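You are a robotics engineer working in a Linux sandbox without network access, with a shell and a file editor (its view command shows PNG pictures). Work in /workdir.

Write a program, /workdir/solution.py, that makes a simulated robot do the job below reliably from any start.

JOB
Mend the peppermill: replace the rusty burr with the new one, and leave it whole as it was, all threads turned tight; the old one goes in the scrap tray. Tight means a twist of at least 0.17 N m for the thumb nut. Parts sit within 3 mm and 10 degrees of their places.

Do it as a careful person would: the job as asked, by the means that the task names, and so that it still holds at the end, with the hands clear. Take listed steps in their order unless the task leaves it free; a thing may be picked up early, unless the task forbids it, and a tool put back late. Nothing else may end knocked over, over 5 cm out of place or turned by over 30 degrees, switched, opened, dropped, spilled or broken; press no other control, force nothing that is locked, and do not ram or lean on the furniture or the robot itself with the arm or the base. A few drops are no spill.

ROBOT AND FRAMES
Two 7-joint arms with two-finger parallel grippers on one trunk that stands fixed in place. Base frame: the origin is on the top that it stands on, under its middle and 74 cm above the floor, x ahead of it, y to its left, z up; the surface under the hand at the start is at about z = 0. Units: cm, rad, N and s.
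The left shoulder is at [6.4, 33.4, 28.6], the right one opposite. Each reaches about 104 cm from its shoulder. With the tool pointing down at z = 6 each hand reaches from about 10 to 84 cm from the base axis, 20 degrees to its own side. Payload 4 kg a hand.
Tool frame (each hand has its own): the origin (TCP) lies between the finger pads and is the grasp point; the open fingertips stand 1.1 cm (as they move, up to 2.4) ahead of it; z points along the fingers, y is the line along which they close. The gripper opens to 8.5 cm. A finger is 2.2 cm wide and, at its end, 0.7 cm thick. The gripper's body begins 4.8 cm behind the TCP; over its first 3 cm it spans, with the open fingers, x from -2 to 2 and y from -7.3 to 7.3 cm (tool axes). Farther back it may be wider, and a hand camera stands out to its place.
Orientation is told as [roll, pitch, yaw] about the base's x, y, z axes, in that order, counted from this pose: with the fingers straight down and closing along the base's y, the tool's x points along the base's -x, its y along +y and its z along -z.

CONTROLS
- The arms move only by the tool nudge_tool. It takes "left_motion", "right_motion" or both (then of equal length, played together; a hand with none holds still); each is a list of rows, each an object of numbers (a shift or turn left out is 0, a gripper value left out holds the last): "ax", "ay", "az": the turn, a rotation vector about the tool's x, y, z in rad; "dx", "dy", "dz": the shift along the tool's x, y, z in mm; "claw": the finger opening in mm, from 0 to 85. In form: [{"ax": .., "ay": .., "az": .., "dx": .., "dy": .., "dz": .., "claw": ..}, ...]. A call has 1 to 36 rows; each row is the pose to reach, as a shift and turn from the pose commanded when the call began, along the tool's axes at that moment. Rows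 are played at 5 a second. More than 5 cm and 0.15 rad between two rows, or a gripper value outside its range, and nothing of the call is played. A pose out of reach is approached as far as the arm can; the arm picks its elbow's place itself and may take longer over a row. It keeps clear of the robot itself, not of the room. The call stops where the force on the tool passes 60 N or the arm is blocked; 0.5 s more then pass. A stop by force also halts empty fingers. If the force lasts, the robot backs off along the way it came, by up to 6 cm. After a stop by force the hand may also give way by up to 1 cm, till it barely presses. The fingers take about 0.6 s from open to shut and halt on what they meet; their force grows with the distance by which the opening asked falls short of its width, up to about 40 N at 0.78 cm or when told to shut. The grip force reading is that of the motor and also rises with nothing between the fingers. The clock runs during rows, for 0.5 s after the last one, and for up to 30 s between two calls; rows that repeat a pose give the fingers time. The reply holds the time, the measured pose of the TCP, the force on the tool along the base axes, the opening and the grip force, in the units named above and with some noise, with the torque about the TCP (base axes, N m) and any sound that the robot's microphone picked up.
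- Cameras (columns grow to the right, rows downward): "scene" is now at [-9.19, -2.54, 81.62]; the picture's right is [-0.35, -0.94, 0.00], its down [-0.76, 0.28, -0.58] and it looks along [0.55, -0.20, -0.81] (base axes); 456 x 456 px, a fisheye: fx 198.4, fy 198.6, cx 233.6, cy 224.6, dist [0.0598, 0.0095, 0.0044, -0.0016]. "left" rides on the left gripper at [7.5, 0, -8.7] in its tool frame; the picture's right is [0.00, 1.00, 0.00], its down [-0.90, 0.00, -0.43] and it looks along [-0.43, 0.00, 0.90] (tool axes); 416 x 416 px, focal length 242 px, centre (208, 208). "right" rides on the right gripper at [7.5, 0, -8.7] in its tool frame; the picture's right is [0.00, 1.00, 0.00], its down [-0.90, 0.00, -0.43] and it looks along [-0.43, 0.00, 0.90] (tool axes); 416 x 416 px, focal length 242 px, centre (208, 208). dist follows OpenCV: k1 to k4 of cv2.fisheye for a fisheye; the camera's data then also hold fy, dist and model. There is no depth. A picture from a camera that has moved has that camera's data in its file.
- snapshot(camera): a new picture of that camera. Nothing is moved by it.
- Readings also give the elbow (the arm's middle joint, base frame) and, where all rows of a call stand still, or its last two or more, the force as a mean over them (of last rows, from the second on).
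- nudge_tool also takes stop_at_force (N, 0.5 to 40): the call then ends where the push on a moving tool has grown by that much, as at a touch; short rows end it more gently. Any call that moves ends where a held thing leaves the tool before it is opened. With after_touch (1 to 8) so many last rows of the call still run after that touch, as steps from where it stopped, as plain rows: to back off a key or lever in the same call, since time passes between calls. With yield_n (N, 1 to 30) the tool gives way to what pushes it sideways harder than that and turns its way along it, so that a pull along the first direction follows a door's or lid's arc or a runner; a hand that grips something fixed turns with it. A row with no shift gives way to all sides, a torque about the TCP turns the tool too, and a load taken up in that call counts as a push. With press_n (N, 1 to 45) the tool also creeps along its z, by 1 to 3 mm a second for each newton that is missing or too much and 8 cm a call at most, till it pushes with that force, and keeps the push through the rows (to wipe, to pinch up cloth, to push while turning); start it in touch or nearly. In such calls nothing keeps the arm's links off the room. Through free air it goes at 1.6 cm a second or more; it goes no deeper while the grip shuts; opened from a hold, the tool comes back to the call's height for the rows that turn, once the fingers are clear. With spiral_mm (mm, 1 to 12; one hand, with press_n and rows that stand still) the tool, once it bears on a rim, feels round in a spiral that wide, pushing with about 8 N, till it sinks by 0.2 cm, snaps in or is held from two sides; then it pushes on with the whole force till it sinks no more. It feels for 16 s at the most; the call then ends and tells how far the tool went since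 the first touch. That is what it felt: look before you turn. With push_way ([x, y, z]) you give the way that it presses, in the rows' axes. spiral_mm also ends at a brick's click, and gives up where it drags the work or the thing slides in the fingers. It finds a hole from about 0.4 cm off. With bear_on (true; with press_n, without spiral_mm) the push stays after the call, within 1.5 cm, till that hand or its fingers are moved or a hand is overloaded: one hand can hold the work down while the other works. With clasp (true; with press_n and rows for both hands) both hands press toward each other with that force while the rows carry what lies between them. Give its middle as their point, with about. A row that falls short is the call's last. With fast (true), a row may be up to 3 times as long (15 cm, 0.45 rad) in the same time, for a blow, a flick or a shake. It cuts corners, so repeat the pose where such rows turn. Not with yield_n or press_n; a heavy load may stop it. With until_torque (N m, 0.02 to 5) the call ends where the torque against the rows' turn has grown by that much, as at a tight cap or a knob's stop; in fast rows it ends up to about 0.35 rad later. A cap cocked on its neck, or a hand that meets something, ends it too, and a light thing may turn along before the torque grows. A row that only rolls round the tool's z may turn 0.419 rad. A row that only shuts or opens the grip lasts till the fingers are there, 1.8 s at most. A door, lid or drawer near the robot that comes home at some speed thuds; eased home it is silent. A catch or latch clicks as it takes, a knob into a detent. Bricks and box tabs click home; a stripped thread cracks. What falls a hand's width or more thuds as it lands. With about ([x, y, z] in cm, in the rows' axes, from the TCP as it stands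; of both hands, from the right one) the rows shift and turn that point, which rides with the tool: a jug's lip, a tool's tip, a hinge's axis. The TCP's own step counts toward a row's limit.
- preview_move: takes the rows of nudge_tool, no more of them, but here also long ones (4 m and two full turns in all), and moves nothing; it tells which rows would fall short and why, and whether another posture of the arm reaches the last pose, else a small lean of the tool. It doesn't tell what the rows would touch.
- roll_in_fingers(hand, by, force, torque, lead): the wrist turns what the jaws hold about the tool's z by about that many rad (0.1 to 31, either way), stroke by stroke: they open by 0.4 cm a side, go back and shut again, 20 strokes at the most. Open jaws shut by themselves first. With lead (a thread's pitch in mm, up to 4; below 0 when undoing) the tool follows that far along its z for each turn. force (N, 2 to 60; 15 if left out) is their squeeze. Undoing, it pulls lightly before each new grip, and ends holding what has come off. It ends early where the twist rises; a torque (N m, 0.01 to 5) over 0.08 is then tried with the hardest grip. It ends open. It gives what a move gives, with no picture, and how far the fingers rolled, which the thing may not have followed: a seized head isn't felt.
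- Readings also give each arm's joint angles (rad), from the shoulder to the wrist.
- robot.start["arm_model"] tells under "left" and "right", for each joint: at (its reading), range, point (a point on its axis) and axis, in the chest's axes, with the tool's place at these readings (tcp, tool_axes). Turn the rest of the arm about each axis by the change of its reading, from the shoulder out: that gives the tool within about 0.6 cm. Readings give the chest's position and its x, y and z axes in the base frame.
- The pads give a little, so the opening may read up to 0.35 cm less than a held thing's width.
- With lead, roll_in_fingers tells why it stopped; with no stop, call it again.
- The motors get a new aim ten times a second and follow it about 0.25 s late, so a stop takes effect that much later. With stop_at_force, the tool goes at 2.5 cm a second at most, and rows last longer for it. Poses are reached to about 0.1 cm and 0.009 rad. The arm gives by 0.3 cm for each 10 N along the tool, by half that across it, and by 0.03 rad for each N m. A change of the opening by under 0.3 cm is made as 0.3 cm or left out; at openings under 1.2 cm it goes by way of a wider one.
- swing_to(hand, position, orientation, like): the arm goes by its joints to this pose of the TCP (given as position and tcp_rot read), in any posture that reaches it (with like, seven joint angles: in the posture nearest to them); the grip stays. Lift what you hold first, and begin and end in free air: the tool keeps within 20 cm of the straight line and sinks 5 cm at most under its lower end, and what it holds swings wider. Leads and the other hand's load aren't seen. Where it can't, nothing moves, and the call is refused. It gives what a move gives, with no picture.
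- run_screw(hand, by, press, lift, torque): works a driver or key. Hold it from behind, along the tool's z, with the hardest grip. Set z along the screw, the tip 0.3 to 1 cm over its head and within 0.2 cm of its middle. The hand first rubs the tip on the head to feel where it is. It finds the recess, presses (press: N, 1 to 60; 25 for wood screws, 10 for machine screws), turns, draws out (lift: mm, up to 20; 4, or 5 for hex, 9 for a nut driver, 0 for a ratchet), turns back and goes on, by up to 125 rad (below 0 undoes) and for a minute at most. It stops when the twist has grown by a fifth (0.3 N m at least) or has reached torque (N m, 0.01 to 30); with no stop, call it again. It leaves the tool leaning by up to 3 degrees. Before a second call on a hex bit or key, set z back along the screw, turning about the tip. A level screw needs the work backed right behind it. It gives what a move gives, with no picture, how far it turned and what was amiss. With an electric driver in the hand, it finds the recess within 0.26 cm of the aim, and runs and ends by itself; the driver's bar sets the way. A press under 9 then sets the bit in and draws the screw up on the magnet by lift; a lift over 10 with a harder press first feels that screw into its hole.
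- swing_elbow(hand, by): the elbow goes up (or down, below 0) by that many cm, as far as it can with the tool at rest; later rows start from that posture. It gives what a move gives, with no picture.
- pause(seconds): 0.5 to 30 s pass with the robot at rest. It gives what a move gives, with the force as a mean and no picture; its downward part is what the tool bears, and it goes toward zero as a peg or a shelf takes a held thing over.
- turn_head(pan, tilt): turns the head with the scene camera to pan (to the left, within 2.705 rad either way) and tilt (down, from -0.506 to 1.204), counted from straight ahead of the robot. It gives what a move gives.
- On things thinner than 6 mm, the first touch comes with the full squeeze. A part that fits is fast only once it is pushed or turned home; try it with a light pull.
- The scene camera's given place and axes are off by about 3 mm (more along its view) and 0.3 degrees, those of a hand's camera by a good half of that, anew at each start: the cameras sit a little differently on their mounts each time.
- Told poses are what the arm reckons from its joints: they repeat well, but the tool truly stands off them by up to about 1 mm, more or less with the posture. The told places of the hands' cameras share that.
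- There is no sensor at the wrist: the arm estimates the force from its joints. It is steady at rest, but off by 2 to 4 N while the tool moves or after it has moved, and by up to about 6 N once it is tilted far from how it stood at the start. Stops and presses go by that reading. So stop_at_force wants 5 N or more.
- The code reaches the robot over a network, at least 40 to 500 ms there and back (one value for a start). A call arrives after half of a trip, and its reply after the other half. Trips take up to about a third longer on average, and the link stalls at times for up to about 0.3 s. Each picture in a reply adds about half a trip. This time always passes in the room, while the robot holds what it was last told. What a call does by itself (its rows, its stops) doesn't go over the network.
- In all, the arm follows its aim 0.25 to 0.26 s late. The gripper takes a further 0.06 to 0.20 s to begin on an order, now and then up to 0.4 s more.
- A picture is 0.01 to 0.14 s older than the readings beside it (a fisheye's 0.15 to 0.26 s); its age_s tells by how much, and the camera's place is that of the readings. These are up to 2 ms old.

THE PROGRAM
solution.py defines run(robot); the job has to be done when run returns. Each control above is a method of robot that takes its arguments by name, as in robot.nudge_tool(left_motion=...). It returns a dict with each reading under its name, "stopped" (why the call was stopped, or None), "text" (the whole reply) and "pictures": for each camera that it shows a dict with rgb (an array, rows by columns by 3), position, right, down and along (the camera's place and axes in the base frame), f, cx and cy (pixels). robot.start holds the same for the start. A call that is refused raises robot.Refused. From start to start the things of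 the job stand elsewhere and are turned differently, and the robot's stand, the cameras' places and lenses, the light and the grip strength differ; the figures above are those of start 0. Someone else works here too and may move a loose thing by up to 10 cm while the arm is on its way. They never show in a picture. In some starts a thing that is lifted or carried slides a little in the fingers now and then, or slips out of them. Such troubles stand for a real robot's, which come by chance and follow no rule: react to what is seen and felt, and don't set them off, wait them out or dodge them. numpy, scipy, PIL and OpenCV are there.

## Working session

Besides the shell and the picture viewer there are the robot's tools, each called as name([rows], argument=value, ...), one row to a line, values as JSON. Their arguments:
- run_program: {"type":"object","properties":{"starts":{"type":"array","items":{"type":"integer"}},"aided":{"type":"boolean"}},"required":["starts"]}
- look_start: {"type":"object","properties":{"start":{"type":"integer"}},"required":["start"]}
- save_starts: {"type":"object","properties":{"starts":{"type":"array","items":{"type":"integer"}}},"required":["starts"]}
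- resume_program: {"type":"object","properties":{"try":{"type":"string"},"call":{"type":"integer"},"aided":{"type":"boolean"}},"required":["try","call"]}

Start 0 reads:
t: 0.0
left_position: [37.56, 1.69, 46.77]
left_tcp_rot: [0.0, 0.0, -0.002]
left_ft_force: [0.0, 0.0, 0.0]
left_wrist_torque: [0.0, 0.0, 0.0]
left_gripper_width: 8.51
left_grip_force: 0.0
left_joint angles: [0.81, 0.351, 0.056, 0.908, -0.019, 1.883, 2.379]
left_elbow: [16.41, 22.89, 68.09]
right_position: [31.03, -33.89, 44.39]
right_tcp_rot: [0.0, 0.002, -0.002]
right_ft_force: [0.0, 0.0, 0.0]
right_wrist_torque: [0.0, 0.0, 0.0]
right_gripper_width: 8.51
right_grip_force: 0.1
right_joint angles: [1.395, -0.382, 0.894, 1.571, 0.304, 1.808, 2.676]
right_elbow: [4.11, -48.21, 67.79]
chest position: [-0.0, 0.0, 28.58]
chest axes: [[1.0, -0.0002, 0.0], [0.0002, 1.0, 0.0], [0.0, 0.0, 1.0]]
head pan, tilt: [-0.356, 0.949]
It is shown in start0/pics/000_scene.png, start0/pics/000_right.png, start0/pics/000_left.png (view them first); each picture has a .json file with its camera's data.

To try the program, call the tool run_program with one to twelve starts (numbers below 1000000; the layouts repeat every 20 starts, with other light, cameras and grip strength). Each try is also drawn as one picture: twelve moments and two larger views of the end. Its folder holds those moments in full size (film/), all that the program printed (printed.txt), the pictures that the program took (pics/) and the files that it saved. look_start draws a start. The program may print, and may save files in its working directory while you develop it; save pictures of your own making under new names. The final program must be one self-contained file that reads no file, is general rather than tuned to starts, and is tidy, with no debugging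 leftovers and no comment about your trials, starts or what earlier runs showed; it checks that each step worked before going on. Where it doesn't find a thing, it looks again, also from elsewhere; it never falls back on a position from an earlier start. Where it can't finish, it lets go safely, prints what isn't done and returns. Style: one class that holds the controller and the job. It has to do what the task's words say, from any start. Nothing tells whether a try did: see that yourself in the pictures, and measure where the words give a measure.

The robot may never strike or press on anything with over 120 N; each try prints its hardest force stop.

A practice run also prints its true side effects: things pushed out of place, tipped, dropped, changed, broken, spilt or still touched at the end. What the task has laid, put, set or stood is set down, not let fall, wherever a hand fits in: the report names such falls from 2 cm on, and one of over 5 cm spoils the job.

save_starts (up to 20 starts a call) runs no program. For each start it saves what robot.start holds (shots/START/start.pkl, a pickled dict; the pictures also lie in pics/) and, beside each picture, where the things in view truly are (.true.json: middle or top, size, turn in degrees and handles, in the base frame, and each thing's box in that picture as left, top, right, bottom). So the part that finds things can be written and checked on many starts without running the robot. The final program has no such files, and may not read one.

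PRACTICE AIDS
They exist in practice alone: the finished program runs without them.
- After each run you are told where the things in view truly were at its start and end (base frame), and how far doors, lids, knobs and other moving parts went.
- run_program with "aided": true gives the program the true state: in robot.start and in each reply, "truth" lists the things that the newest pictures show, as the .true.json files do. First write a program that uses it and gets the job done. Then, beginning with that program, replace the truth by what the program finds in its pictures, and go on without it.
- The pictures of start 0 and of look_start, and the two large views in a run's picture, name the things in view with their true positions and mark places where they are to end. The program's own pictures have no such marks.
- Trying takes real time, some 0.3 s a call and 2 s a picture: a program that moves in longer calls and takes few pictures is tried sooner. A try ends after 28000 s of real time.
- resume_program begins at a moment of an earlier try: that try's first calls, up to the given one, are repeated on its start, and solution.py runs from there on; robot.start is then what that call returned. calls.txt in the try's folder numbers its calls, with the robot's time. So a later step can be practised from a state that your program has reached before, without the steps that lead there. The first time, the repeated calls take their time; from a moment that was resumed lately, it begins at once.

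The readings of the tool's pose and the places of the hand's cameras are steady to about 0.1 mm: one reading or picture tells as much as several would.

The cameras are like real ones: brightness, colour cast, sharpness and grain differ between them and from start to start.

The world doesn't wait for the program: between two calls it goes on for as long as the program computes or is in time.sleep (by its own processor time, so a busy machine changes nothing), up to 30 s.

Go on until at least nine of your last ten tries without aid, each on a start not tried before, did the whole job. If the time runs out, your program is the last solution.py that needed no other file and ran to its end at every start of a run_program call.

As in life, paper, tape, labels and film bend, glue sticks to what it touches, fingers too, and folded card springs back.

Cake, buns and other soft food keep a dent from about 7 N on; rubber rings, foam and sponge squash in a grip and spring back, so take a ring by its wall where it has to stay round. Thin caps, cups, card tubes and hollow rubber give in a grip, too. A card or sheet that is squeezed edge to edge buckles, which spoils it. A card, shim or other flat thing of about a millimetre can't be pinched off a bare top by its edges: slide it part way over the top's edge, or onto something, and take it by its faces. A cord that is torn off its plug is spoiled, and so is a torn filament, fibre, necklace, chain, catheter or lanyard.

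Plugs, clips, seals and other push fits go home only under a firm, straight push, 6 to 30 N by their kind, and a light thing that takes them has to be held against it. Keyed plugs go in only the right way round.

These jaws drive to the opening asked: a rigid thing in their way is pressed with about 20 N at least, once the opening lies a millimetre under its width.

```bash
cd /workdir; ls -laR . | head -50; cat start0/pics/*.json
```

```text
.:
total 16
drwxr-xr-x  4 agent agent 4096 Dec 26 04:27 .
drwxr-xr-x 22 root  root  4096 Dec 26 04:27 ..
drwxr-xr-x  2 agent agent 4096 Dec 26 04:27 pics
drwxr-xr-x  3 agent agent 4096 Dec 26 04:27 start0

./pics:
total 8
drwxr-xr-x 2 agent agent 4096 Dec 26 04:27 .
drwxr-xr-x 4 agent agent 4096 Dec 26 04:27 ..

./start0:
total 12
drwxr-xr-x 3 agent agent 4096 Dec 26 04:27 .
drwxr-xr-x 4 agent agent 4096 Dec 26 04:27 ..
drwxr-xr-x 2 agent agent 4096 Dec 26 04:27 pics

./start0/pics:
total 856
drwxr-xr-x 2 agent agent   4096 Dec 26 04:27 .
drwxr-xr-x 3 agent agent   4096 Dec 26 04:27 ..
-rw-r--r-- 1 agent agent    191 Jan  1  1970 000_left.json
-rw-r--r-- 1 agent agent 276319 Jan  1  1970 000_left.png
-rw-r--r-- 1 agent agent    195 Jan  1  1970 000_right.json
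-rw-r--r-- 1 agent agent 249008 Jan  1  1970 000_right.png
-rw-r--r-- 1 agent agent    271 Jan  1  1970 000_scene.json
-rw-r--r-- 1 agent agent 325147 Jan  1  1970 000_scene.png
{"position": [30.0, 1.59, 55.54], "right": [0.0015, 1.0, -0.0004], "down": [0.9028, -0.0012, 0.4301], "along": [0.4301, -0.001, -0.9028], "f": 242.3, "cx": 208.0, "cy": 208.0, "age_s": 0.024}{"position": [23.42, -33.82, 53.13], "right": [0.0025, 1.0, -0.0003], "down": [0.9031, -0.0022, 0.4294], "along": [0.4294, -0.0013, -0.9031], "f": 242.3, "cx": 208.0, "cy": 208.0, "age_s": 0.034}{"position": [-9.19, -2.54, 81.62], "right": [-0.3494, -0.937, 0.0], "down": [-0.7621, 0.2842, -0.5818], "along": [0.5452, -0.2033, -0.8133], "f": 198.4, "cx": 233.6, "cy": 224.6, "fy": 198.6, "dist": [0.0598, 0.0095, 0.0044, -0.0016], "model": "fisheye", "age_s": 0.179}
```

View /workdir/start0/pics/000_scene.png

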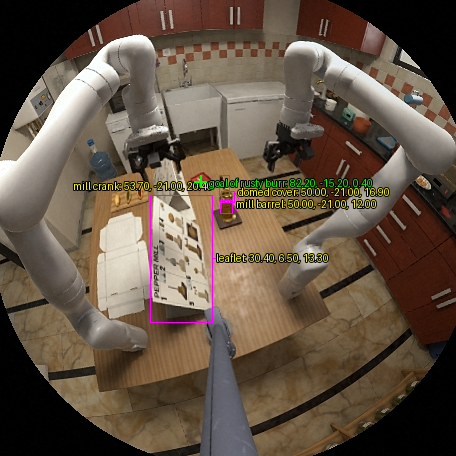

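View /workdir/start0/pics/000_right.png

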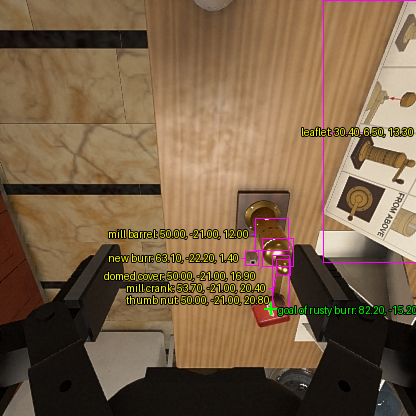

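View /workdir/start0/pics/000_left.png

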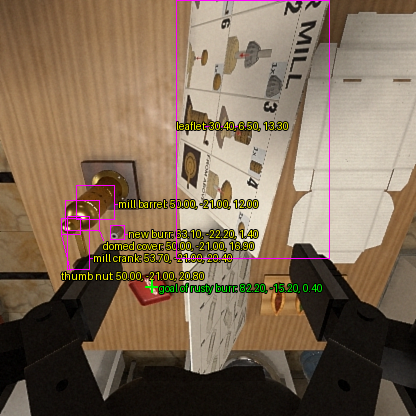

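save_starts(starts=[0,1,2,3,4,5,6,7,8,9,10,11,12,13,14,15,16,17,18,19])

```text
shots/0: start.pkl, pics/000_scene.true.json, pics/000_right.true.json, pics/000_left.true.json
shots/1: start.pkl, pics/000_scene.true.json, pics/000_right.true.json, pics/000_left.true.json
shots/2: start.pkl, pics/000_scene.true.json, pics/000_right.true.json, pics/000_left.true.json
shots/3: start.pkl, pics/000_scene.true.json, pics/000_right.true.json, pics/000_left.true.json
shots/4: start.pkl, pics/000_scene.true.json, pics/000_right.true.json, pics/000_left.true.json
shots/5: start.pkl, pics/000_scene.true.json, pics/000_right.true.json, pics/000_left.true.json
shots/6: start.pkl, pics/000_scene.true.json, pics/000_right.true.json, pics/000_left.true.json
shots/7: start.pkl, pics/000_scene.true.json, pics/000_right.true.json, pics/000_left.true.json
shots/8: start.pkl, pics/000_scene.true.json, pics/000_right.true.json, pics/000_left.true.json
shots/9: start.pkl, pics/000_scene.true.json, pics/000_right.true.json, pics/000_left.true.json
shots/10: start.pkl, pics/000_scene.true.json, pics/000_right.true.json, pics/000_left.true.json
shots/11: start.pkl, pics/000_scene.true.json, pics/000_right.true.json, pics/000_left.true.json
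shots/12: start.pkl, pics/000_scene.true.json, pics/000_right.true.json, pics/000_left.true.json
shots/13: start.pkl, pics/000_scene.true.json, pics/000_right.true.json, pics/000_left.true.json
shots/14: start.pkl, pics/000_scene.true.json, pics/000_right.true.json, pics/000_left.true.json
shots/15: start.pkl, pics/000_scene.true.json, pics/000_right.true.json, pics/000_left.true.json
shots/16: start.pkl, pics/000_scene.true.json, pics/000_right.true.json, pics/000_left.true.json
shots/17: start.pkl, pics/000_scene.true.json, pics/000_right.true.json, pics/000_left.true.json
shots/18: start.pkl, pics/000_scene.true.json, pics/000_right.true.json, pics/000_left.true.json
shots/19: start.pkl, pics/000_scene.true.json, pics/000_right.true.json, pics/000_left.true.json
```

```bash
cd /workdir; ls -R shots | head -40; nproc; free -g; python3 -c "import cv2, scipy, numpy, sys; print(cv2.__version__, scipy.__version__, numpy.__version__, sys.version)"; pip list 2>/dev/null
```

```text
shots:
0
1
10
11
12
13
14
15
16
17
18
19
2
3
4
5
6
7
8
9

shots/0:
pics
start.pkl

shots/0/pics:
000_left.json
000_left.png
000_left.true.json
000_right.json
000_right.png
000_right.true.json
000_scene.json
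000_scene.png
000_scene.true.json

shots/1:
pics
start.pkl
2
               total        used        free      shared  buff/cache   available
Mem:               3           0           3           0           0           3
Swap:              0           0           0
4.12.0 1.16.1 2.3.5 3.13.15 (main, Aug  5 2026, 12:25:43) [GCC 15.3.0]
```

```bash
cd /workdir; cat shots/0/pics/*.true.json; echo; python3 -c "
import pickle
d=pickle.load(open('shots/0/start.pkl','rb'))
for k,v in d.items():
    if k=='pictures':
        for c,p in v.items(): print(c,{a:(b if a!='rgb' else b.shape) for a,b in p.items()})
    else: print(k,':',v)
"
```

```text
{"time_s": 0.0, "things": [{"name": "new burr", "centre": [63.1, -22.2, 1.4], "size": [3.4, 3.4, 2.7], "yaw": 57.0, "tilt": 0, "foot_top_z": [0.0, 2.7], "box": [110, 225, 124, 239]}, {"name": "mill barrel", "centre": [50.0, -21.0, 12.0], "size": [5.4, 5.3, 8.0], "yaw": 0.0, "tilt": 0, "foot_top_z": [8.0, 16.0], "box": [76, 185, 114, 219]}, {"name": "domed cover", "centre": [50.0, -21.0, 16.9], "size": [5.6, 5.6, 3.0], "yaw": 0.0, "tilt": 0, "foot_top_z": [15.4, 18.4], "box": [65, 200, 99, 230]}, {"name": "mill crank", "centre": [53.7, -21.0, 20.4], "size": [9.3, 1.9, 3.7], "yaw": 0.0, "tilt": 0, "foot_top_z": [18.5, 22.2], "box": [67, 216, 89, 269]}, {"name": "thumb nut", "centre": [50.0, -21.0, 20.8], "size": [2.5, 2.5, 2.2], "yaw": 0.0, "tilt": 0, "foot_top_z": [19.7, 21.9], "box": [61, 218, 80, 234]}, {"name": "mill scrap", "top": [82.2, -15.2, 0.4], "size": [9.4, 9.4], "yaw": 19.0}, {"name": "leaflet", "centre": [30.4, 6.5, 13.3], "size": [42.0, 19.3, 26.5], "yaw": -8.0, "tilt": 0, "foot_top_z": [0.0, 26.5], "box": [176, 0, 329, 258]}]}{"time_s": 0.0, "things": [{"name": "new burr", "centre": [63.1, -22.2, 1.4], "size": [3.4, 3.4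, 2.7], "yaw": 57.0, "tilt": 0, "foot_top_z": [0.0, 2.7], "box": [245, 251, 258, 265]}, {"name": "mill barrel", "centre": [50.0, -21.0, 12.0], "size": [5.4, 5.3, 8.0], "yaw": 0.0, "tilt": 0, "foot_top_z": [8.0, 16.0], "box": [255, 218, 288, 250]}, {"name": "domed cover", "centre": [50.0, -21.0, 16.9], "size": [5.6, 5.6, 3.0], "yaw": 0.0, "tilt": 0, "foot_top_z": [15.4, 18.4], "box": [262, 238, 293, 266]}, {"name": "mill crank", "centre": [53.7, -21.0, 20.4], "size": [9.3, 1.9, 3.7], "yaw": 0.0, "tilt": 0, "foot_top_z": [18.5, 22.2], "box": [272, 255, 289, 309]}, {"name": "thumb nut", "centre": [50.0, -21.0, 20.8], "size": [2.5, 2.5, 2.2], "yaw": 0.0, "tilt": 0, "foot_top_z": [19.7, 21.9], "box": [276, 259, 290, 275]}, {"name": "mill scrap", "top": [82.2, -15.2, 0.4], "size": [9.4, 9.4], "yaw": 19.0}, {"name": "leaflet", "centre": [30.4, 6.5, 13.3], "size": [42.0, 19.3, 26.5], "yaw": -8.0, "tilt": 0, "foot_top_z": [0.0, 26.5], "box": [323, 0, 416, 262]}]}{"time_s": 0.0, "things": [{"name": "new burr", "centre": [63.1, -22.2, 1.4], "size": [3.4, 3.4, 2.7], "yaw": 57.0, "tilt": 0, "foot_top_z": [0.0, 2.7]}, {"name": "mill barrel", "centre": [50.0, -21.0, 12.0], "size": [5.4, 5.3, 8.0], "yaw": 0.0, "tilt": 0, "foot_top_z": [8.0, 16.0], "box": [220, 200, 232, 213]}, {"name": "domed cover", "centre": [50.0, -21.0, 16.9], "size": [5.6, 5.6, 3.0], "yaw": 0.0, "tilt": 0, "foot_top_z": [15.4, 18.4], "box": [221, 191, 234, 202]}, {"name": "mill crank", "centre": [53.7, -21.0, 20.4], "size": [9.3, 1.9, 3.7], "yaw": 0.0, "tilt": 0, "foot_top_z": [18.5, 22.2], "box": [219, 175, 229, 195]}, {"name": "thumb nut", "centre": [50.0, -21.0, 20.8], "size": [2.5, 2.5, 2.2], "yaw": 0.0, "tilt": 0, "foot_top_z": [19.7, 21.9]}, {"name": "mill scrap", "top": [82.2, -15.2, 0.4], "size": [9.4, 9.4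], "yaw": 19.0}, {"name": "leaflet", "centre": [30.4, 6.5, 13.3], "size": [42.0, 19.3, 26.5], "yaw": -8.0, "tilt": 0, "foot_top_z": [0.0, 26.5], "box": [150, 195, 212, 322]}]}
stopped : None
text : t: 0.0
left_position: [37.56, 1.69, 46.77]
left_tcp_rot: [0.0, 0.0, -0.002]
left_ft_force: [0.0, 0.0, 0.0]
left_wrist_torque: [0.0, 0.0, 0.0]
left_gripper_width: 8.51
left_grip_force: 0.0
left_joint angles: [0.81, 0.351, 0.056, 0.908, -0.019, 1.883, 2.379]
left_elbow: [16.41, 22.89, 68.09]
right_position: [31.03, -33.89, 44.39]
right_tcp_rot: [0.0, 0.002, -0.002]
right_ft_force: [0.0, 0.0, 0.0]
right_wrist_torque: [0.0, 0.0, 0.0]
right_gripper_width: 8.51
right_grip_force: 0.1
right_joint angles: [1.395, -0.382, 0.894, 1.571, 0.304, 1.808, 2.676]
right_elbow: [4.11, -48.21, 67.79]
chest position: [-0.0, 0.0, 28.58]
chest axes: [[1.0, -0.0002, 0.0], [0.0002, 1.0, 0.0], [0.0, 0.0, 1.0]]
head pan, tilt: [-0.356, 0.949]
t : 0.0
left_position : [37.56, 1.69, 46.77]
left_tcp_rot : [0.0, 0.0, -0.002]
left_ft_force : [0.0, 0.0, 0.0]
left_wrist_torque : [0.0, 0.0, 0.0]
left_gripper_width : 8.51
left_grip_force : 0.0
left_joint angles : [0.81, 0.351, 0.056, 0.908, -0.019, 1.883, 2.379]
left_elbow : [16.41, 22.89, 68.09]
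right_position : [31.03, -33.89, 44.39]
right_tcp_rot : [0.0, 0.002, -0.002]
right_ft_force : [0.0, 0.0, 0.0]
right_wrist_torque : [0.0, 0.0, 0.0]
right_gripper_width : 8.51
right_grip_force : 0.1
right_joint angles : [1.395, -0.382, 0.894, 1.571, 0.304, 1.808, 2.676]
right_elbow : [4.11, -48.21, 67.79]
chest position : [-0.0, 0.0, 28.58]
chest axes : [[1.0, -0.0002, 0.0], [0.0002, 1.0, 0.0], [0.0, 0.0, 1.0]]
head pan, tilt : [-0.356, 0.949]
scene {'position': array([-9.19, -2.54, 81.62]), 'right': array([-0.3494, -0.937 ,  0.    ]), 'down': array([-0.7621,  0.2842, -0.5818]), 'along': array([ 0.5452, -0.2033, -0.8133]), 'f': 198.4, 'cx': 233.6, 'cy': 224.6, 'fy': 198.6, 'dist': array([ 0.0598,  0.0095,  0.0044, -0.0016]), 'model': 'fisheye', 'age_s': 0.179, 'rgb': (456, 456, 3)}
right {'position': array([ 23.42, -33.82,  53.13]), 'right': array([ 2.5e-03,  1.0e+00, -3.0e-04]), 'down': array([ 0.9031, -0.0022,  0.4294]), 'along': array([ 0.4294, -0.0013, -0.9031]), 'f': 242.3, 'cx': 208.0, 'cy': 208.0, 'age_s': 0.034, 'rgb': (416, 416, 3)}
left {'position': array([30.  ,  1.59, 55.54]), 'right': array([ 1.5e-03,  1.0e+00, -4.0e-04]), 'down': array([ 0.9028, -0.0012,  0.4301]), 'along': array([ 0.4301, -0.001 , -0.9028]), 'f': 242.3, 'cx': 208.0, 'cy': 208.0, 'age_s': 0.024, 'rgb': (416, 416, 3)}
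arm_model : {'left': {'at': [0.80948, 0.35168, 0.05515, 0.90757, -0.01955, 1.88321, 2.37853], 'range': [[-3.05433, 3.05433], [-2.19911, 2.19911], [-3.05433, 3.05433], [0.03491, 2.53073], [-3.05433, 3.05433], [-2.04204, 2.04204], [-3.05433, 3.05433]], 'point': [[6.0, 33.0, -12.83], [6.39, 33.37, 0.0], [11.85, 28.56, 19.75], [16.41, 22.85, 39.49], [30.3, 8.67, 45.88], [37.57, 1.68, 49.13], [37.55, 1.68, 32.38]], 'axis': [[0.0, 0.0, -1.0], [0.724, 0.6898, 0.0], [0.2376, -0.2494, 0.9388], [0.6872, 0.7263, 0.019], [0.6873, -0.6583, 0.3069], [0.6916, 0.7223, 0.0004], [0.0, 0.0005, -1.0]], 'slides': [False, False, False, False, False, False, False], 'tcp': [37.55, 1.69, 18.18], 'tool_axes': [[-1.0, 0.0007, 0.0], [0.0007, 1.0, 0.0005], [0.0, 0.0005, -1.0]]}, 'right': {'at': [1.39434, -0.38275, 0.89343, 1.57115, 0.30299, 1.80729, 2.67524], 'range': [[-3.05433, 3.05433], [-2.19911, 2.19911], [-3.05433, 3.05433], [0.03491, 2.53073], [-3.05433, 3.05433], [-2.04204, 2.04204], [-3.05433, 3.05433]], 'point': [[6.0, -33.0, -12.83], [6.53, -33.09, 0.0], [5.78, -40.94, 19.52], [4.09, -48.15, 39.22], [21.89, -38.55, 44.28], [31.09, -33.92, 46.75], [31.07, -33.89, 30.01]], 'axis': [[0.0, 0.0, 1.0], [-0.9845, 0.1756, 0.0], [0.0656, 0.3676, -0.9277], [-0.49, 0.8217, 0.291], [-0.8693, -0.4356, -0.2337], [-0.4482, 0.8939, 0.0009], [0.001, -0.0005, 1.0]], 'slides': [False, False, False, False, False, False, False], 'tcp': [31.05, -33.88, 15.8], 'tool_axes': [[-1.0, 0.0016, 0.001], [0.0016, 1.0, 0.0005], [-0.001, 0.0005, -1.0]]}}
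```

```bash
cd /workdir; mkdir -p v; python3 -c "
from PIL import Image
for c in ['scene','right','left']:
  for part in range(2):
    ims=[Image.open(f'shots/{i}/pics/000_{c}.png') for i in range(part*10,part*10+10)]
    w,h=ims[0].size
    M=Image.new('RGB',(w*4,h*3))
    for i,im in enumerate(ims): M.paste(im,((i%4)*w,(i//4)*h))
    M.save(f'v/m_{c}{part}.png')
"
```

```text
(no output)
```

View /workdir/v/m_scene0.png

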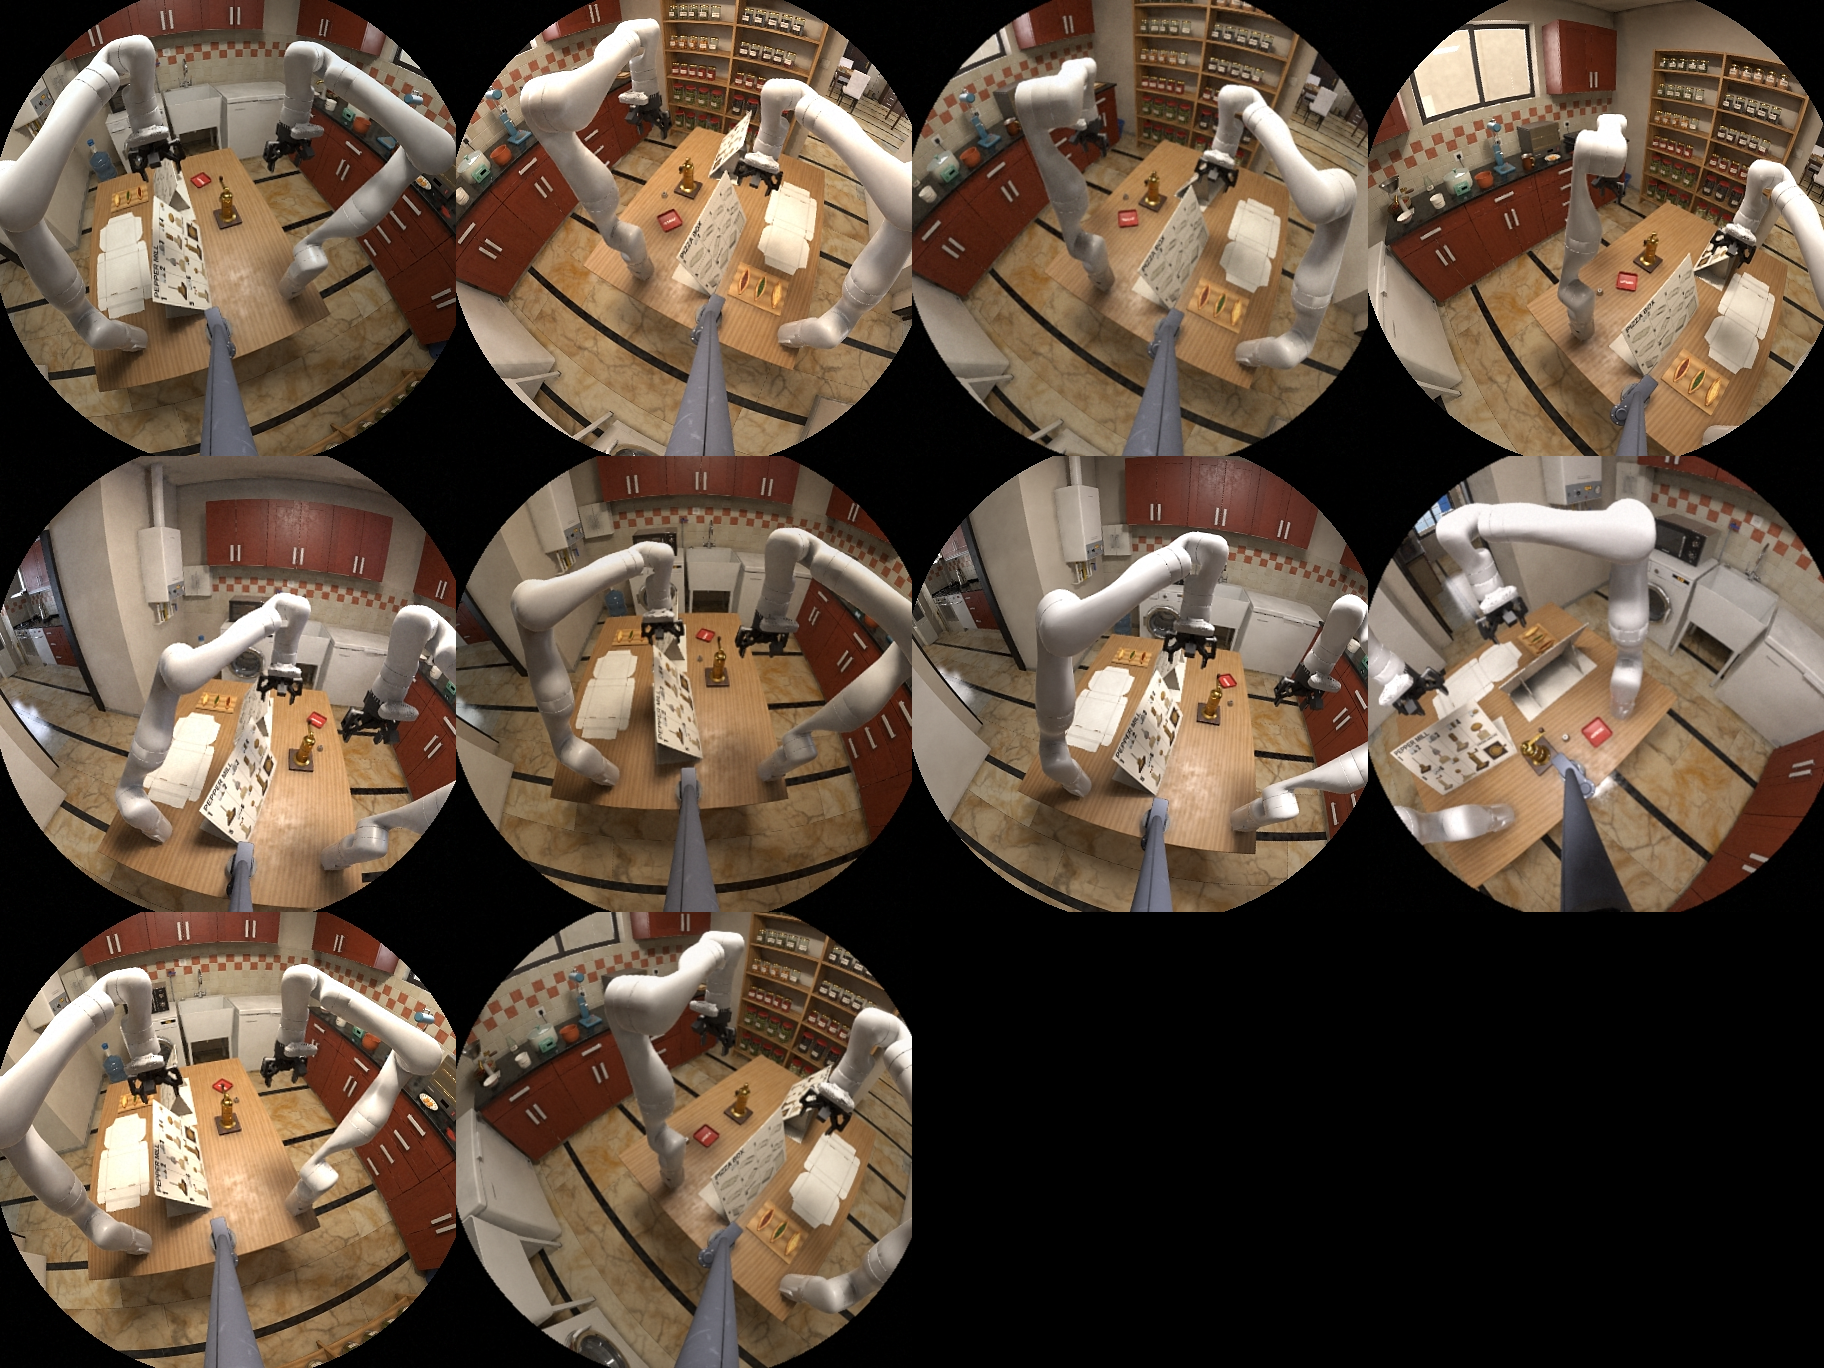

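View /workdir/v/m_scene1.png

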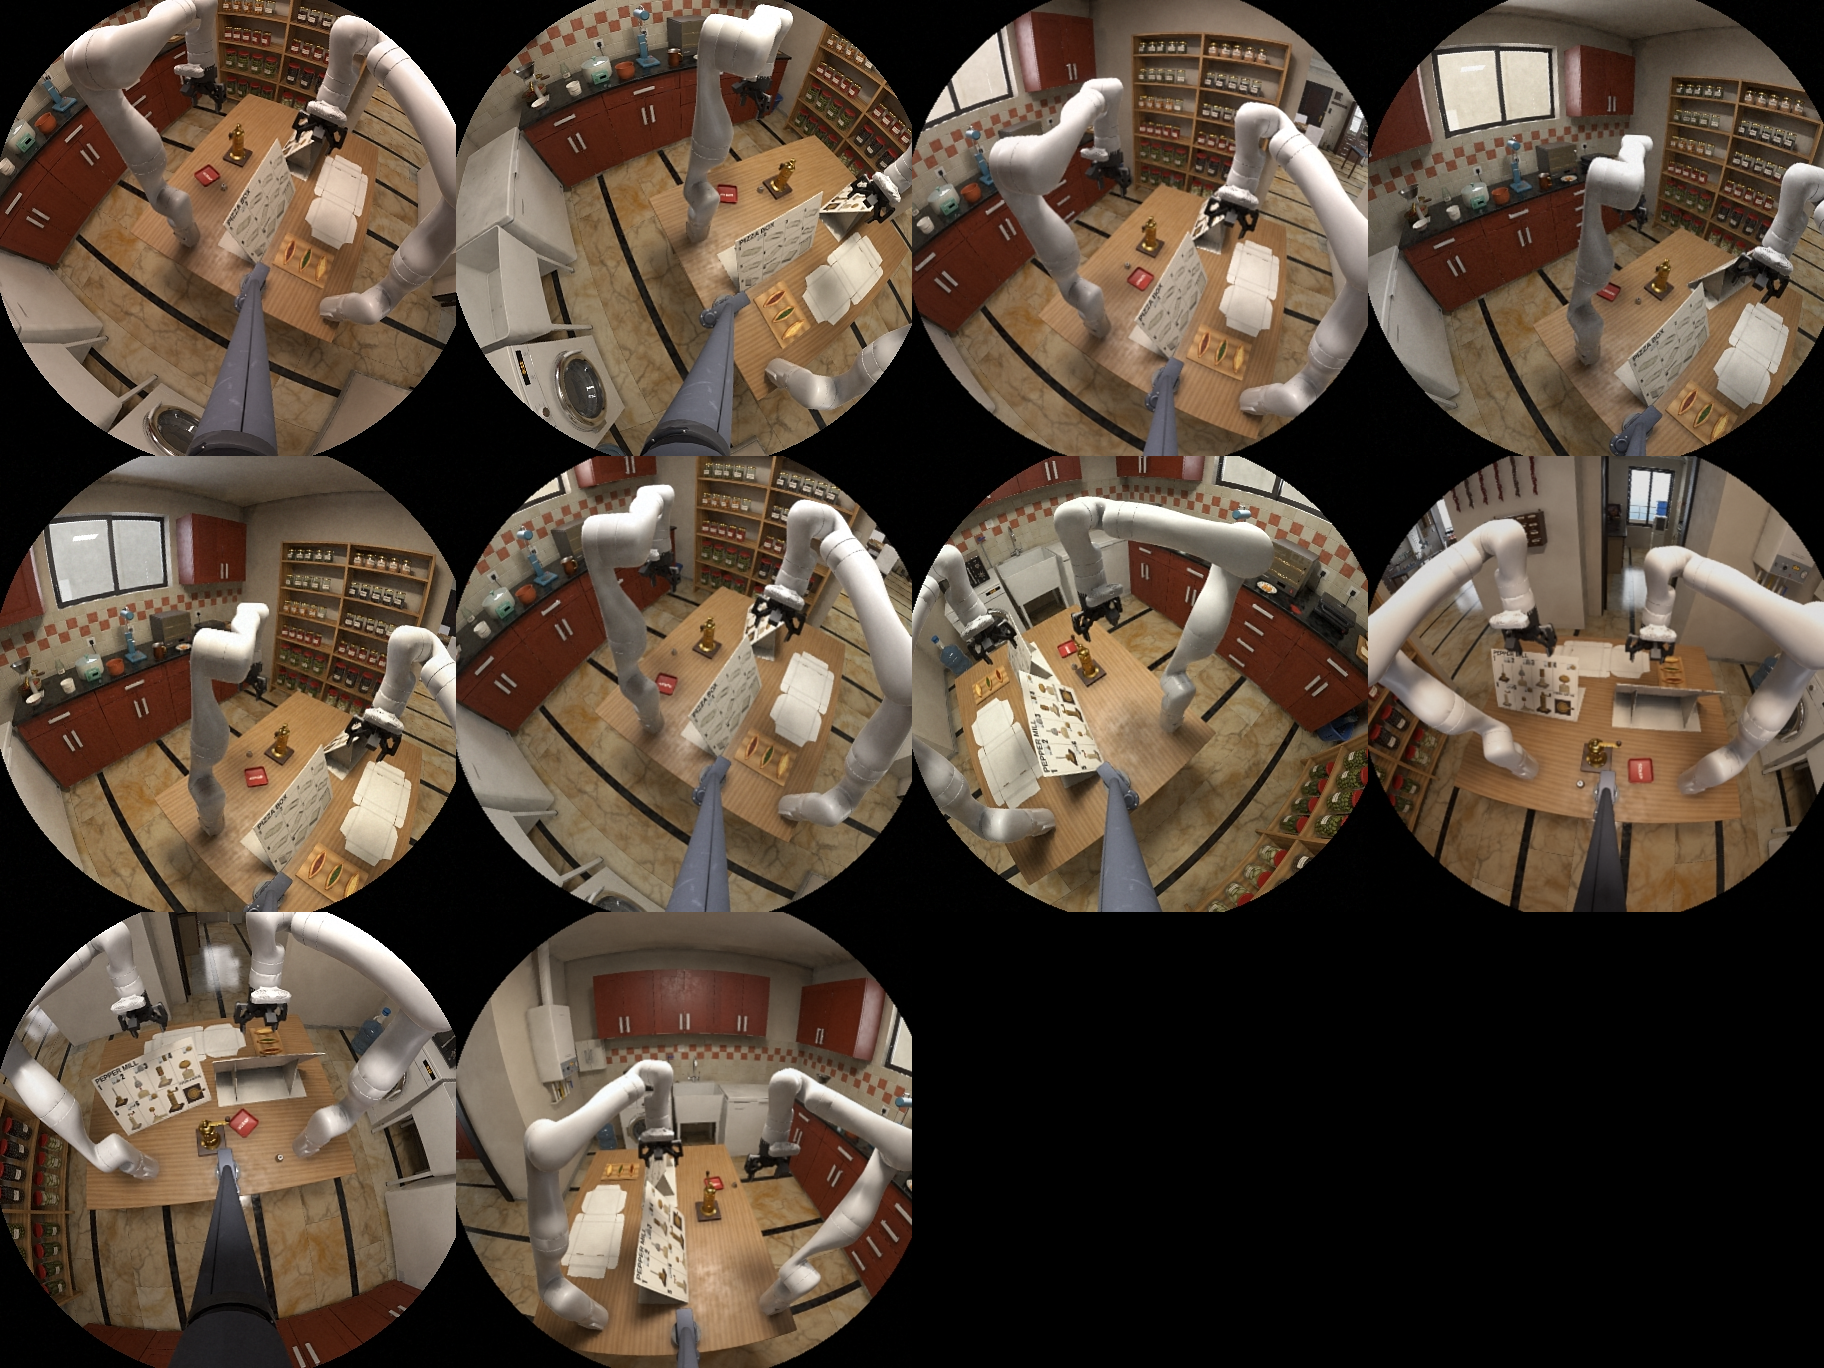

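```bash
cd /workdir; python3 -c "
import json,pickle
for i in range(20):
    T={}
    for c in ['scene','left','right']:
        for t in json.load(open(f'shots/{i}/pics/000_{c}.true.json'))['things']: T[t['name']]=t
    d=pickle.load(open(f'shots/{i}/start.pkl','rb'))
    print(i,'L',d['left_position'],'R',d['right_position'],d['chest position'],d['head pan, tilt'], d['arm_model']['left']['point'][1])
    for n,t in T.items(): print('   ',n,t.get('centre',t.get('top')),t['size'],t['yaw'],t.get('foot_top_z',''))
"
```

```text
0 L [37.56, 1.69, 46.77] R [31.03, -33.89, 44.39] [-0.0, 0.0, 28.58] [-0.356, 0.949] [6.39, 33.37, 0.0]
    new burr [63.1, -22.2, 1.4] [3.4, 3.4, 2.7] 57.0 [0.0, 2.7]
    mill barrel [50.0, -21.0, 12.0] [5.4, 5.3, 8.0] 0.0 [8.0, 16.0]
    domed cover [50.0, -21.0, 16.9] [5.6, 5.6, 3.0] 0.0 [15.4, 18.4]
    mill crank [53.7, -21.0, 20.4] [9.3, 1.9, 3.7] 0.0 [18.5, 22.2]
    thumb nut [50.0, -21.0, 20.8] [2.5, 2.5, 2.2] 0.0 [19.7, 21.9]
    mill scrap [82.2, -15.2, 0.4] [9.4, 9.4] 19.0 
    leaflet [30.4, 6.5, 13.3] [42.0, 19.3, 26.5] -8.0 [0.0, 26.5]
1 L [36.64, 40.14, 44.56] R [37.47, 3.53, 34.73] [0.0, 0.01, 28.58] [0.464, 1.016] [5.93, 33.53, 0.0]
    new burr [45.1, 45.1, 1.4] [3.4, 3.4, 2.7] -71.0 [0.0, 2.7]
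    mill barrel [55.0, 36.0, 12.0] [5.4, 5.3, 8.0] 180.0 [8.0, 16.0]
    domed cover [55.0, 36.0, 16.9] [5.6, 5.6, 3.0] 180.0 [15.4, 18.4]
    mill crank [51.3, 36.0, 20.4] [9.3, 1.9, 3.7] 180.0 [18.5, 22.2]
    thumb nut [55.0, 36.0, 20.8] [2.5, 2.5, 2.2] -180.0 [19.7, 21.9]
    mill scrap [32.2, 34.6, 0.4] [9.4, 9.4] -34.0 
    leaflet [29.0, 10.9, 13.3] [42.0, 19.3, 26.5] 0.0 [0.0, 26.5]Traceback (most recent call last):
  File "<string>", line 9, in <module>
    for n,t in T.items(): print('   ',n,t.get('centre',t.get('top')),t['size'],t['yaw'],t.get('foot_top_z',''))
                                                                     ~^^^^^^^^
KeyError: 'size'
```

```bash
cd /workdir; python3 -c "
import json,pickle
for i in range(20):
    T={}
    for c in ['scene','left','right']:
        for t in json.load(open(f'shots/{i}/pics/000_{c}.true.json'))['things']: T[t['name']]=t
    d=pickle.load(open(f'shots/{i}/start.pkl','rb'))
    print(i,'L',d['left_position'],'R',d['right_position'],d['head pan, tilt'],d['pictures']['scene']['position'], d['pictures']['left']['f'],d['pictures']['right']['f'])
    s=''
    for n,t in T.items():
        if n in('domed cover','thumb nut'): continue
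        s+=' | %s %s %s'%(n,t.get('centre',t.get('top',t)),t.get('yaw'))
    print('    ',s)
"
```

```text
0 L [37.56, 1.69, 46.77] R [31.03, -33.89, 44.39] [-0.356, 0.949] [-9.19 -2.54 81.62] 242.3 242.3
      | new burr [63.1, -22.2, 1.4] 57.0 | mill barrel [50.0, -21.0, 12.0] 0.0 | mill crank [53.7, -21.0, 20.4] 0.0 | mill scrap [82.2, -15.2, 0.4] 19.0 | leaflet [30.4, 6.5, 13.3] -8.0
1 L [36.64, 40.14, 44.56] R [37.47, 3.53, 34.73] [0.464, 1.016] [-9.86  3.08 81.15] 242.3 242.3
      | new burr [45.1, 45.1, 1.4] -71.0 | mill barrel [55.0, 36.0, 12.0] 180.0 | mill crank [51.3, 36.0, 20.4] 180.0 | mill scrap [32.2, 34.6, 0.4] -34.0 | leaflet [29.0, 10.9, 13.3] 0.0 | white pizza box right lid wing [44.2, -10.4, 0.2] None | meat pide [19.5, -7.5, 2.1] 2.0 | white pizza box right back ear [56.1, -9.5, 0.2] None | spinach pide [19.5, -15.0, 2.1] -2.0 | white pizza box lid flap [33.4, -21.0, 0.2] None | baking board [19.5, -15.0, 0.6] 0.0 | white pizza box lid [44.5, -21.0, 0.2] None | scrap tray [32.2, 34.6, 1.1] -34.0
2 L [36.64, 53.01, 38.22] R [45.3, 7.84, 34.66] [0.524, 0.956] [-9.73  3.61 81.57] 242.3 242.3
      | new burr [50.2, 50.6, 1.4] 23.0 | mill barrel [55.0, 36.0, 12.0] 180.0 | mill crank [51.3, 36.0, 20.4] 180.0 | mill scrap [38.1, 41.3, 0.4] -53.0 | leaflet [29.0, 10.9, 13.3] 0.0 | white pizza box right lid wing [44.2, -10.4, 0.2] None | scrap tray [38.1, 41.3, 1.1] -53.0 | white pizza box right back ear [56.1, -9.5, 0.2] None | pepper mill base [55.0, 36.0, 10.3] 180.0 | meat pide [19.5, -7.5, 2.1] 2.0 | white pizza box right side [68.2, -9.4, 0.2] None
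3 L [43.03, 54.3, 38.0] R [45.86, 3.23, 36.78] [0.785, 0.695] [-9.99  6.02 83.64] 242.3 242.3
      | new burr [23.4, 41.1, 1.4] -25.0 | mill barrel [55.0, 36.0, 12.0] -180.0 | mill crank [51.3, 36.0, 20.4] -180.0 | mill scrap [37.0, 35.8, 0.4] -58.0 | leaflet [29.0, 10.9, 13.3] 0.0 | white pizza box right lid wing [44.2, -10.4, 0.2] None | white pizza box right back ear [56.2, -9.4, 0.2] None | pepper mill base [55.0, 36.0, 10.3] -180.0 | scrap tray [37.0, 35.8, 1.1] -58.0 | white pizza box lid [44.6, -21.0, 0.2] None | white pizza box right side [68.2, -9.4, 0.2] None | meat pide [19.5, -7.5, 2.1] 2.0
4 L [45.89, -3.46, 41.07] R [27.05, -26.11, 46.19] [0.185, 0.607] [-7.33  1.61 84.39] 242.3 242.3
      | new burr [58.7, -32.1, 1.4] -97.0 | mill barrel [50.0, -21.0, 12.0] 0.0 | mill crank [53.7, -21.0, 20.4] 0.0 | mill scrap [79.6, -32.6, 0.4] 55.0 | leaflet [29.4, 4.5, 13.3] -13.0 | pepper mill base [50.0, -21.0, 10.3] 0.0
5 L [45.36, 7.58, 34.74] R [31.17, -21.11, 42.24] [-0.033, 0.916] [-8.54 -0.24 81.86] 242.3 242.3
      | new burr [68.6, -7.9, 1.4] -82.0 | mill barrel [55.0, -16.0, 12.0] 0.0 | mill crank [58.7, -16.0, 20.4] 0.0 | mill scrap [89.1, -12.9, 0.4] -29.0 | leaflet [81.0, 9.1, 13.3] 180.0 | pepper mill base [55.0, -16.0, 10.3] 0.0 | white pizza box right side [41.8, 29.4, 0.2] None | white pizza box right back ear [53.9, 29.4, 0.2] None | white pizza box right front ear [29.6, 29.4, 0.2] None
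6 L [37.61, 0.45, 45.96] R [31.94, -33.07, 41.59] [0.244, 0.784] [-8.1   1.97 82.89] 242.3 242.3
      | new burr [64.8, -28.2, 1.4] 81.0 | mill barrel [55.0, -16.0, 12.0] 0.0 | mill crank [58.7, -16.0, 20.4] 0.0 | mill scrap [82.1, -26.7, 0.4] 26.0 | leaflet [32.2, 9.1, 13.3] -7.0
7 L [33.6, 16.73, 40.64] R [35.28, -12.95, 42.19] [-0.777, 1.049] [-11.26  -4.66  80.93] 242.3 242.3
      | new burr [12.7, -7.5, 1.4] 166.0 | mill barrel [14.0, 5.0, 12.0] -90.0 | mill crank [14.0, 1.3, 20.4] -90.0 | mill scrap [5.6, -18.4, 0.4] 85.0 | leaflet [35.6, 31.0, 13.3] -101.0 | pepper mill base [14.0, 5.0, 10.3] -90.0
8 L [36.77, 7.9, 43.64] R [35.08, -29.78, 42.09] [-0.271, 0.946] [-8.98 -1.94 81.64] 242.3 242.3
      | new burr [71.0, -25.4, 1.4] -71.0 | mill barrel [55.0, -16.0, 12.0] 0.0 | mill crank [58.7, -16.0, 20.4] 0.0 | mill scrap [85.5, -20.6, 0.4] 35.0 | leaflet [35.4, 10.4, 13.3] -1.0
9 L [34.9, 41.71, 46.44] R [37.49, 2.43, 40.52] [0.808, 0.988] [-11.14   5.09  81.33] 242.3 242.3
      | new burr [22.3, 42.7, 1.4] -37.0 | mill barrel [55.0, 36.0, 12.0] 180.0 | mill crank [51.3, 36.0, 20.4] 180.0 | mill scrap [31.4, 37.9, 0.4] -178.0 | leaflet [29.0, 10.9, 13.3] 0.0 | white pizza box right lid wing [44.2, -10.4, 0.2] None | meat pide [19.5, -7.5, 2.1] 2.0
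10 L [37.43, 39.42, 41.04] R [37.46, 2.74, 40.48] [0.499, 1.168] [-10.89   2.79  80.19] 242.3 242.3
      | new burr [33.9, 32.2, 1.4] 92.0 | mill barrel [55.0, 36.0, 12.0] 180.0 | mill crank [51.3, 36.0, 20.4] 180.0 | mill scrap [36.0, 42.9, 0.4] -111.0 | leaflet [29.0, 10.9, 13.3] 0.0 | scrap tray [36.0, 42.9, 1.1] -111.0 | pepper mill base [55.0, 36.0, 10.3] 180.0 | white pizza box right lid wing [44.2, -10.4, 0.2] None | meat pide [19.5, -7.5, 2.1] 2.0
11 L [35.92, 51.82, 40.89] R [45.87, 3.23, 37.89] [1.089, 1.134] [-13.19   5.38  80.38] 242.3 242.3
      | new burr [44.9, 38.6, 1.4] -56.0 | mill barrel [55.0, 36.0, 12.0] -180.0 | mill crank [51.3, 36.0, 20.4] -180.0 | mill scrap [27.8, 43.9, 0.4] 147.0 | leaflet [29.0, 10.9, 13.3] 0.0 | white pizza box right lid wing [44.2, -10.4, 0.2] None | white pizza box right back ear [56.2, -9.4, 0.2] None | scrap tray [27.8, 43.9, 1.1] 147.0 | white pizza box lid [44.6, -21.0, 0.2] None
12 L [35.3, 41.31, 46.48] R [37.49, 2.97, 44.37] [0.508, 0.745] [-8.74  4.05 83.21] 242.3 242.3
      | new burr [37.9, 39.7, 1.4] 50.0 | mill barrel [55.0, 36.0, 12.0] 180.0 | mill crank [51.3, 36.0, 20.4] 180.0 | mill scrap [34.6, 30.1, 0.4] 174.0 | leaflet [29.0, 10.9, 13.3] 0.0
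13 L [41.81, 49.88, 40.56] R [37.61, 1.01, 45.39] [0.871, 0.593] [-10.3    6.78  84.52] 242.3 242.3
      | new burr [40.7, 38.0, 1.4] 81.0 | mill barrel [55.0, 36.0, 12.0] 180.0 | mill crank [51.3, 36.0, 20.4] 180.0 | mill scrap [33.6, 52.3, 0.4] 108.0 | leaflet [29.0, 10.9, 13.3] 0.0 | scrap tray [33.6, 52.3, 1.1] 108.0 | pepper mill base [55.0, 36.0, 10.3] 180.0
14 L [40.77, 47.63, 40.73] R [37.57, 2.2, 44.64] [0.778, 0.532] [-9.57  6.33 85.07] 242.3 242.3
      | new burr [43.6, 47.1, 1.4] 11.0 | mill barrel [55.0, 36.0, 12.0] 180.0 | mill crank [51.3, 36.0, 20.4] 180.0 | mill scrap [35.1, 35.6, 0.4] 143.0 | leaflet [29.0, 10.9, 13.3] 0.0 | scrap tray [35.1, 35.6, 1.1] 143.0 | pepper mill base [55.0, 36.0, 10.3] 180.0
15 L [38.9, 48.6, 41.77] R [37.0, 7.01, 43.65] [0.597, 1.007] [-10.27   3.89  81.21] 242.3 242.3
      | new burr [42.3, 48.8, 1.4] 146.0 | mill barrel [55.0, 36.0, 12.0] 180.0 | mill crank [51.3, 36.0, 20.4] 180.0 | mill scrap [23.8, 40.4, 0.4] 107.0 | leaflet [29.0, 10.9, 13.3] 0.0 | pepper mill base [55.0, 36.0, 10.3] 180.0 | scrap tray [23.8, 40.4, 1.1] 107.0
16 L [45.65, 5.53, 41.72] R [29.77, -23.07, 42.36] [-0.712, 1.002] [-10.74  -4.55  81.24] 242.3 242.3
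      | new burr [59.6, -16.3, 1.4] -178.0 | mill barrel [50.0, -21.0, 12.0] 0.0 | mill crank [53.7, -21.0, 20.4] 0.0 | mill scrap [73.6, -19.3, 0.4] -8.0 | leaflet [29.7, 4.6, 13.3] -12.0 | pepper mill base [50.0, -21.0, 10.3] 0.0
17 L [29.23, 23.72, 44.33] R [36.45, -9.36, 36.95] [0.098, 0.908] [-8.53  0.74 81.92] 242.3 242.3
      | new burr [2.8, 10.2, 1.4] -61.0 | mill barrel [14.0, 5.0, 12.0] -90.0 | mill crank [14.0, 1.3, 20.4] -90.0 | mill scrap [10.4, -13.0, 0.4] -175.0 | leaflet [41.2, 36.4, 13.3] -94.0 | pepper mill base [14.0, 5.0, 10.3] -90.0 | white pizza box right lid wing [60.4, -5.8, 0.2] None | scrap tray [10.4, -13.0, 1.1] -175.0
18 L [41.93, 18.99, 37.46] R [34.51, -14.95, 38.86] [-0.147, 1.251] [-10.85  -0.76  79.73] 242.3 242.3
      | new burr [2.5, -21.7, 1.4] -130.0 | mill barrel [14.0, 5.0, 12.0] -90.0 | mill crank [14.0, 1.3, 20.4] -90.0 | mill scrap [19.8, -9.6, 0.4] -50.0 | leaflet [39.1, -21.0, 13.3] 90.0 | white pizza box right side [59.4, 18.2, 0.2] None | scrap tray [19.8, -9.6, 1.1] -50.0 | white pizza box right front ear [59.4, 30.4, 0.2] None | white pizza box right back ear [59.5, 6.1, 0.2] None
19 L [45.8, 3.86, 41.68] R [35.64, -29.14, 41.55] [-0.096, 0.546] [-7.05 -0.85 84.94] 242.3 242.3
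      | new burr [71.8, -34.9, 1.4] -27.0 | mill barrel [55.0, -16.0, 12.0] 0.0 | mill crank [58.7, -16.0, 20.4] 0.0 | mill scrap [74.1, -22.7, 0.4] -84.0 | leaflet [32.8, 6.9, 13.3] -2.0 | pepper mill base [55.0, -16.0, 10.3] 0.0
```

```bash
cd /workdir; cat > lib.py <<'EOF'
import numpy as np, cv2, math, pickle, json
from scipy.spatial.transform import Rotation as Rot
R0 = np.diag([-1.0, 1.0, -1.0])
CAM_P = np.array([7.5, 0, -8.7])
CAM_R = np.array([[0,1,0],[-0.903,0,-0.43],[-0.43,0,0.903]]).T
def rpy2R(r): return Rot.from_euler('xyz', r).as_matrix() @ R0
def R2rpy(R): return Rot.from_matrix(R @ R0.T).as_euler('xyz')
def down(yaw): return rpy2R([0,0,yaw])
def look_pose(eye, target, up=(0,0,1)):
    a = np.array(target,float)-eye; a/=np.linalg.norm(a)
    r = np.cross(a, up); r/=np.linalg.norm(r)
    d = np.cross(a, r)
    R = np.array([r,d,a]).T @ CAM_R.T
    R = Rot.from_matrix(R).as_matrix()
    return np.array(eye,float) - R@CAM_P, R
class Bot:
    def __init__(s, robot):
        s.r = robot; s.last = robot.start; s.n=0
    def pos(s,h): return np.array(s.last[h+'_position'],float)
    def rot(s,h): return rpy2R(s.last[h+'_tcp_rot'])
    def call(s, name, **k):
        rep = getattr(s.r,name)(**k)
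        if 'left_position' in rep: s.last = rep
        return rep
    def brief(s,h,tag=''):
        l=s.last
        print(tag,'t',l['t'],'p',l[h+'_position'],'r',l[h+'_tcp_rot'],'F',l[h+'_ft_force'],'T',l[h+'_wrist_torque'],'w',l[h+'_gripper_width'],'g',l[h+'_grip_force'],'stop',l['stopped'])
    def extra(s):
        for ln in s.last['text'].split('\n'):
            if not ln.startswith(('left_','right_','t:','chest','head pan')): print('   >',ln)
    def rows(s,h,p,R,claw=None,step=3.0,astep=0.12):
        p0,Rc=s.pos(h),s.rot(h)
        if R is None: R=Rc
        d=Rc.T@(np.array(p,float)-p0); w=Rot.from_matrix(Rc.T@R).as_rotvec()
        n=max(1,int(math.ceil(max(np.linalg.norm(d)/step,np.linalg.norm(w)/astep))))
        rows=[]
        for i in range(1,n+1):
            f=i/n
            r=dict(dx=d[0]*f*10,dy=d[1]*f*10,dz=d[2]*f*10,ax=w[0]*f,ay=w[1]*f,az=w[2]*f)
            if claw is not None: r['claw']=claw
            rows.append({k:float(v) for k,v in r.items()})
        return rows
    def move(s,h,p,R=None,claw=None,step=3.0,astep=0.12,**k):
        while True:
            rows=s.rows(h,p,R,claw,step,astep)
            rep=s.call('nudge_tool',**{h+'_motion':rows[:36]},**k)
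            if len(rows)<=36 or rep['stopped']: return rep
    def grip(s,h,claw,n=1):
        return s.call('nudge_tool',**{h+'_motion':[{'claw':claw}]*n})
    def swing(s,h,p,R,**k):
        return s.call('swing_to',hand=h,position=[float(x) for x in p],orientation=[float(x) for x in R2rpy(R)],**k)
    def snap(s,c):
        return s.call('snapshot',camera=c)['pictures'][c]
EOF
cat > ex1.py <<'EOF'
def run(robot):
    b=Bot(robot); h='right'
    def view(eye,tg):
        p,R=look_pose(np.array(eye,float),tg)
        try:
            rep=b.swing(h,p,R); b.brief(h,'swing'); b.extra()
            rep=b.call('snapshot',camera=h); print(rep.keys(), rep['pictures'].keys())
        except robot.Refused as e: print('refused',e)
    view((27,-26,34),(30,5,14))
    view((18,-17,30),(20,5,15))
    view((29,-18,30),(30,5,15))
    view((39,-17,33),(40,4,15))
    view((27,-26,34),(50,-21,14))
    view((30,-24,24),(50,-21,14))
    rep=b.move(h,b.pos(h)+[0,0,5]); print(rep['text'], rep['pictures'].keys())
EOF
cat lib.py ex1.py > solution.py
```

```text
(no output)
```

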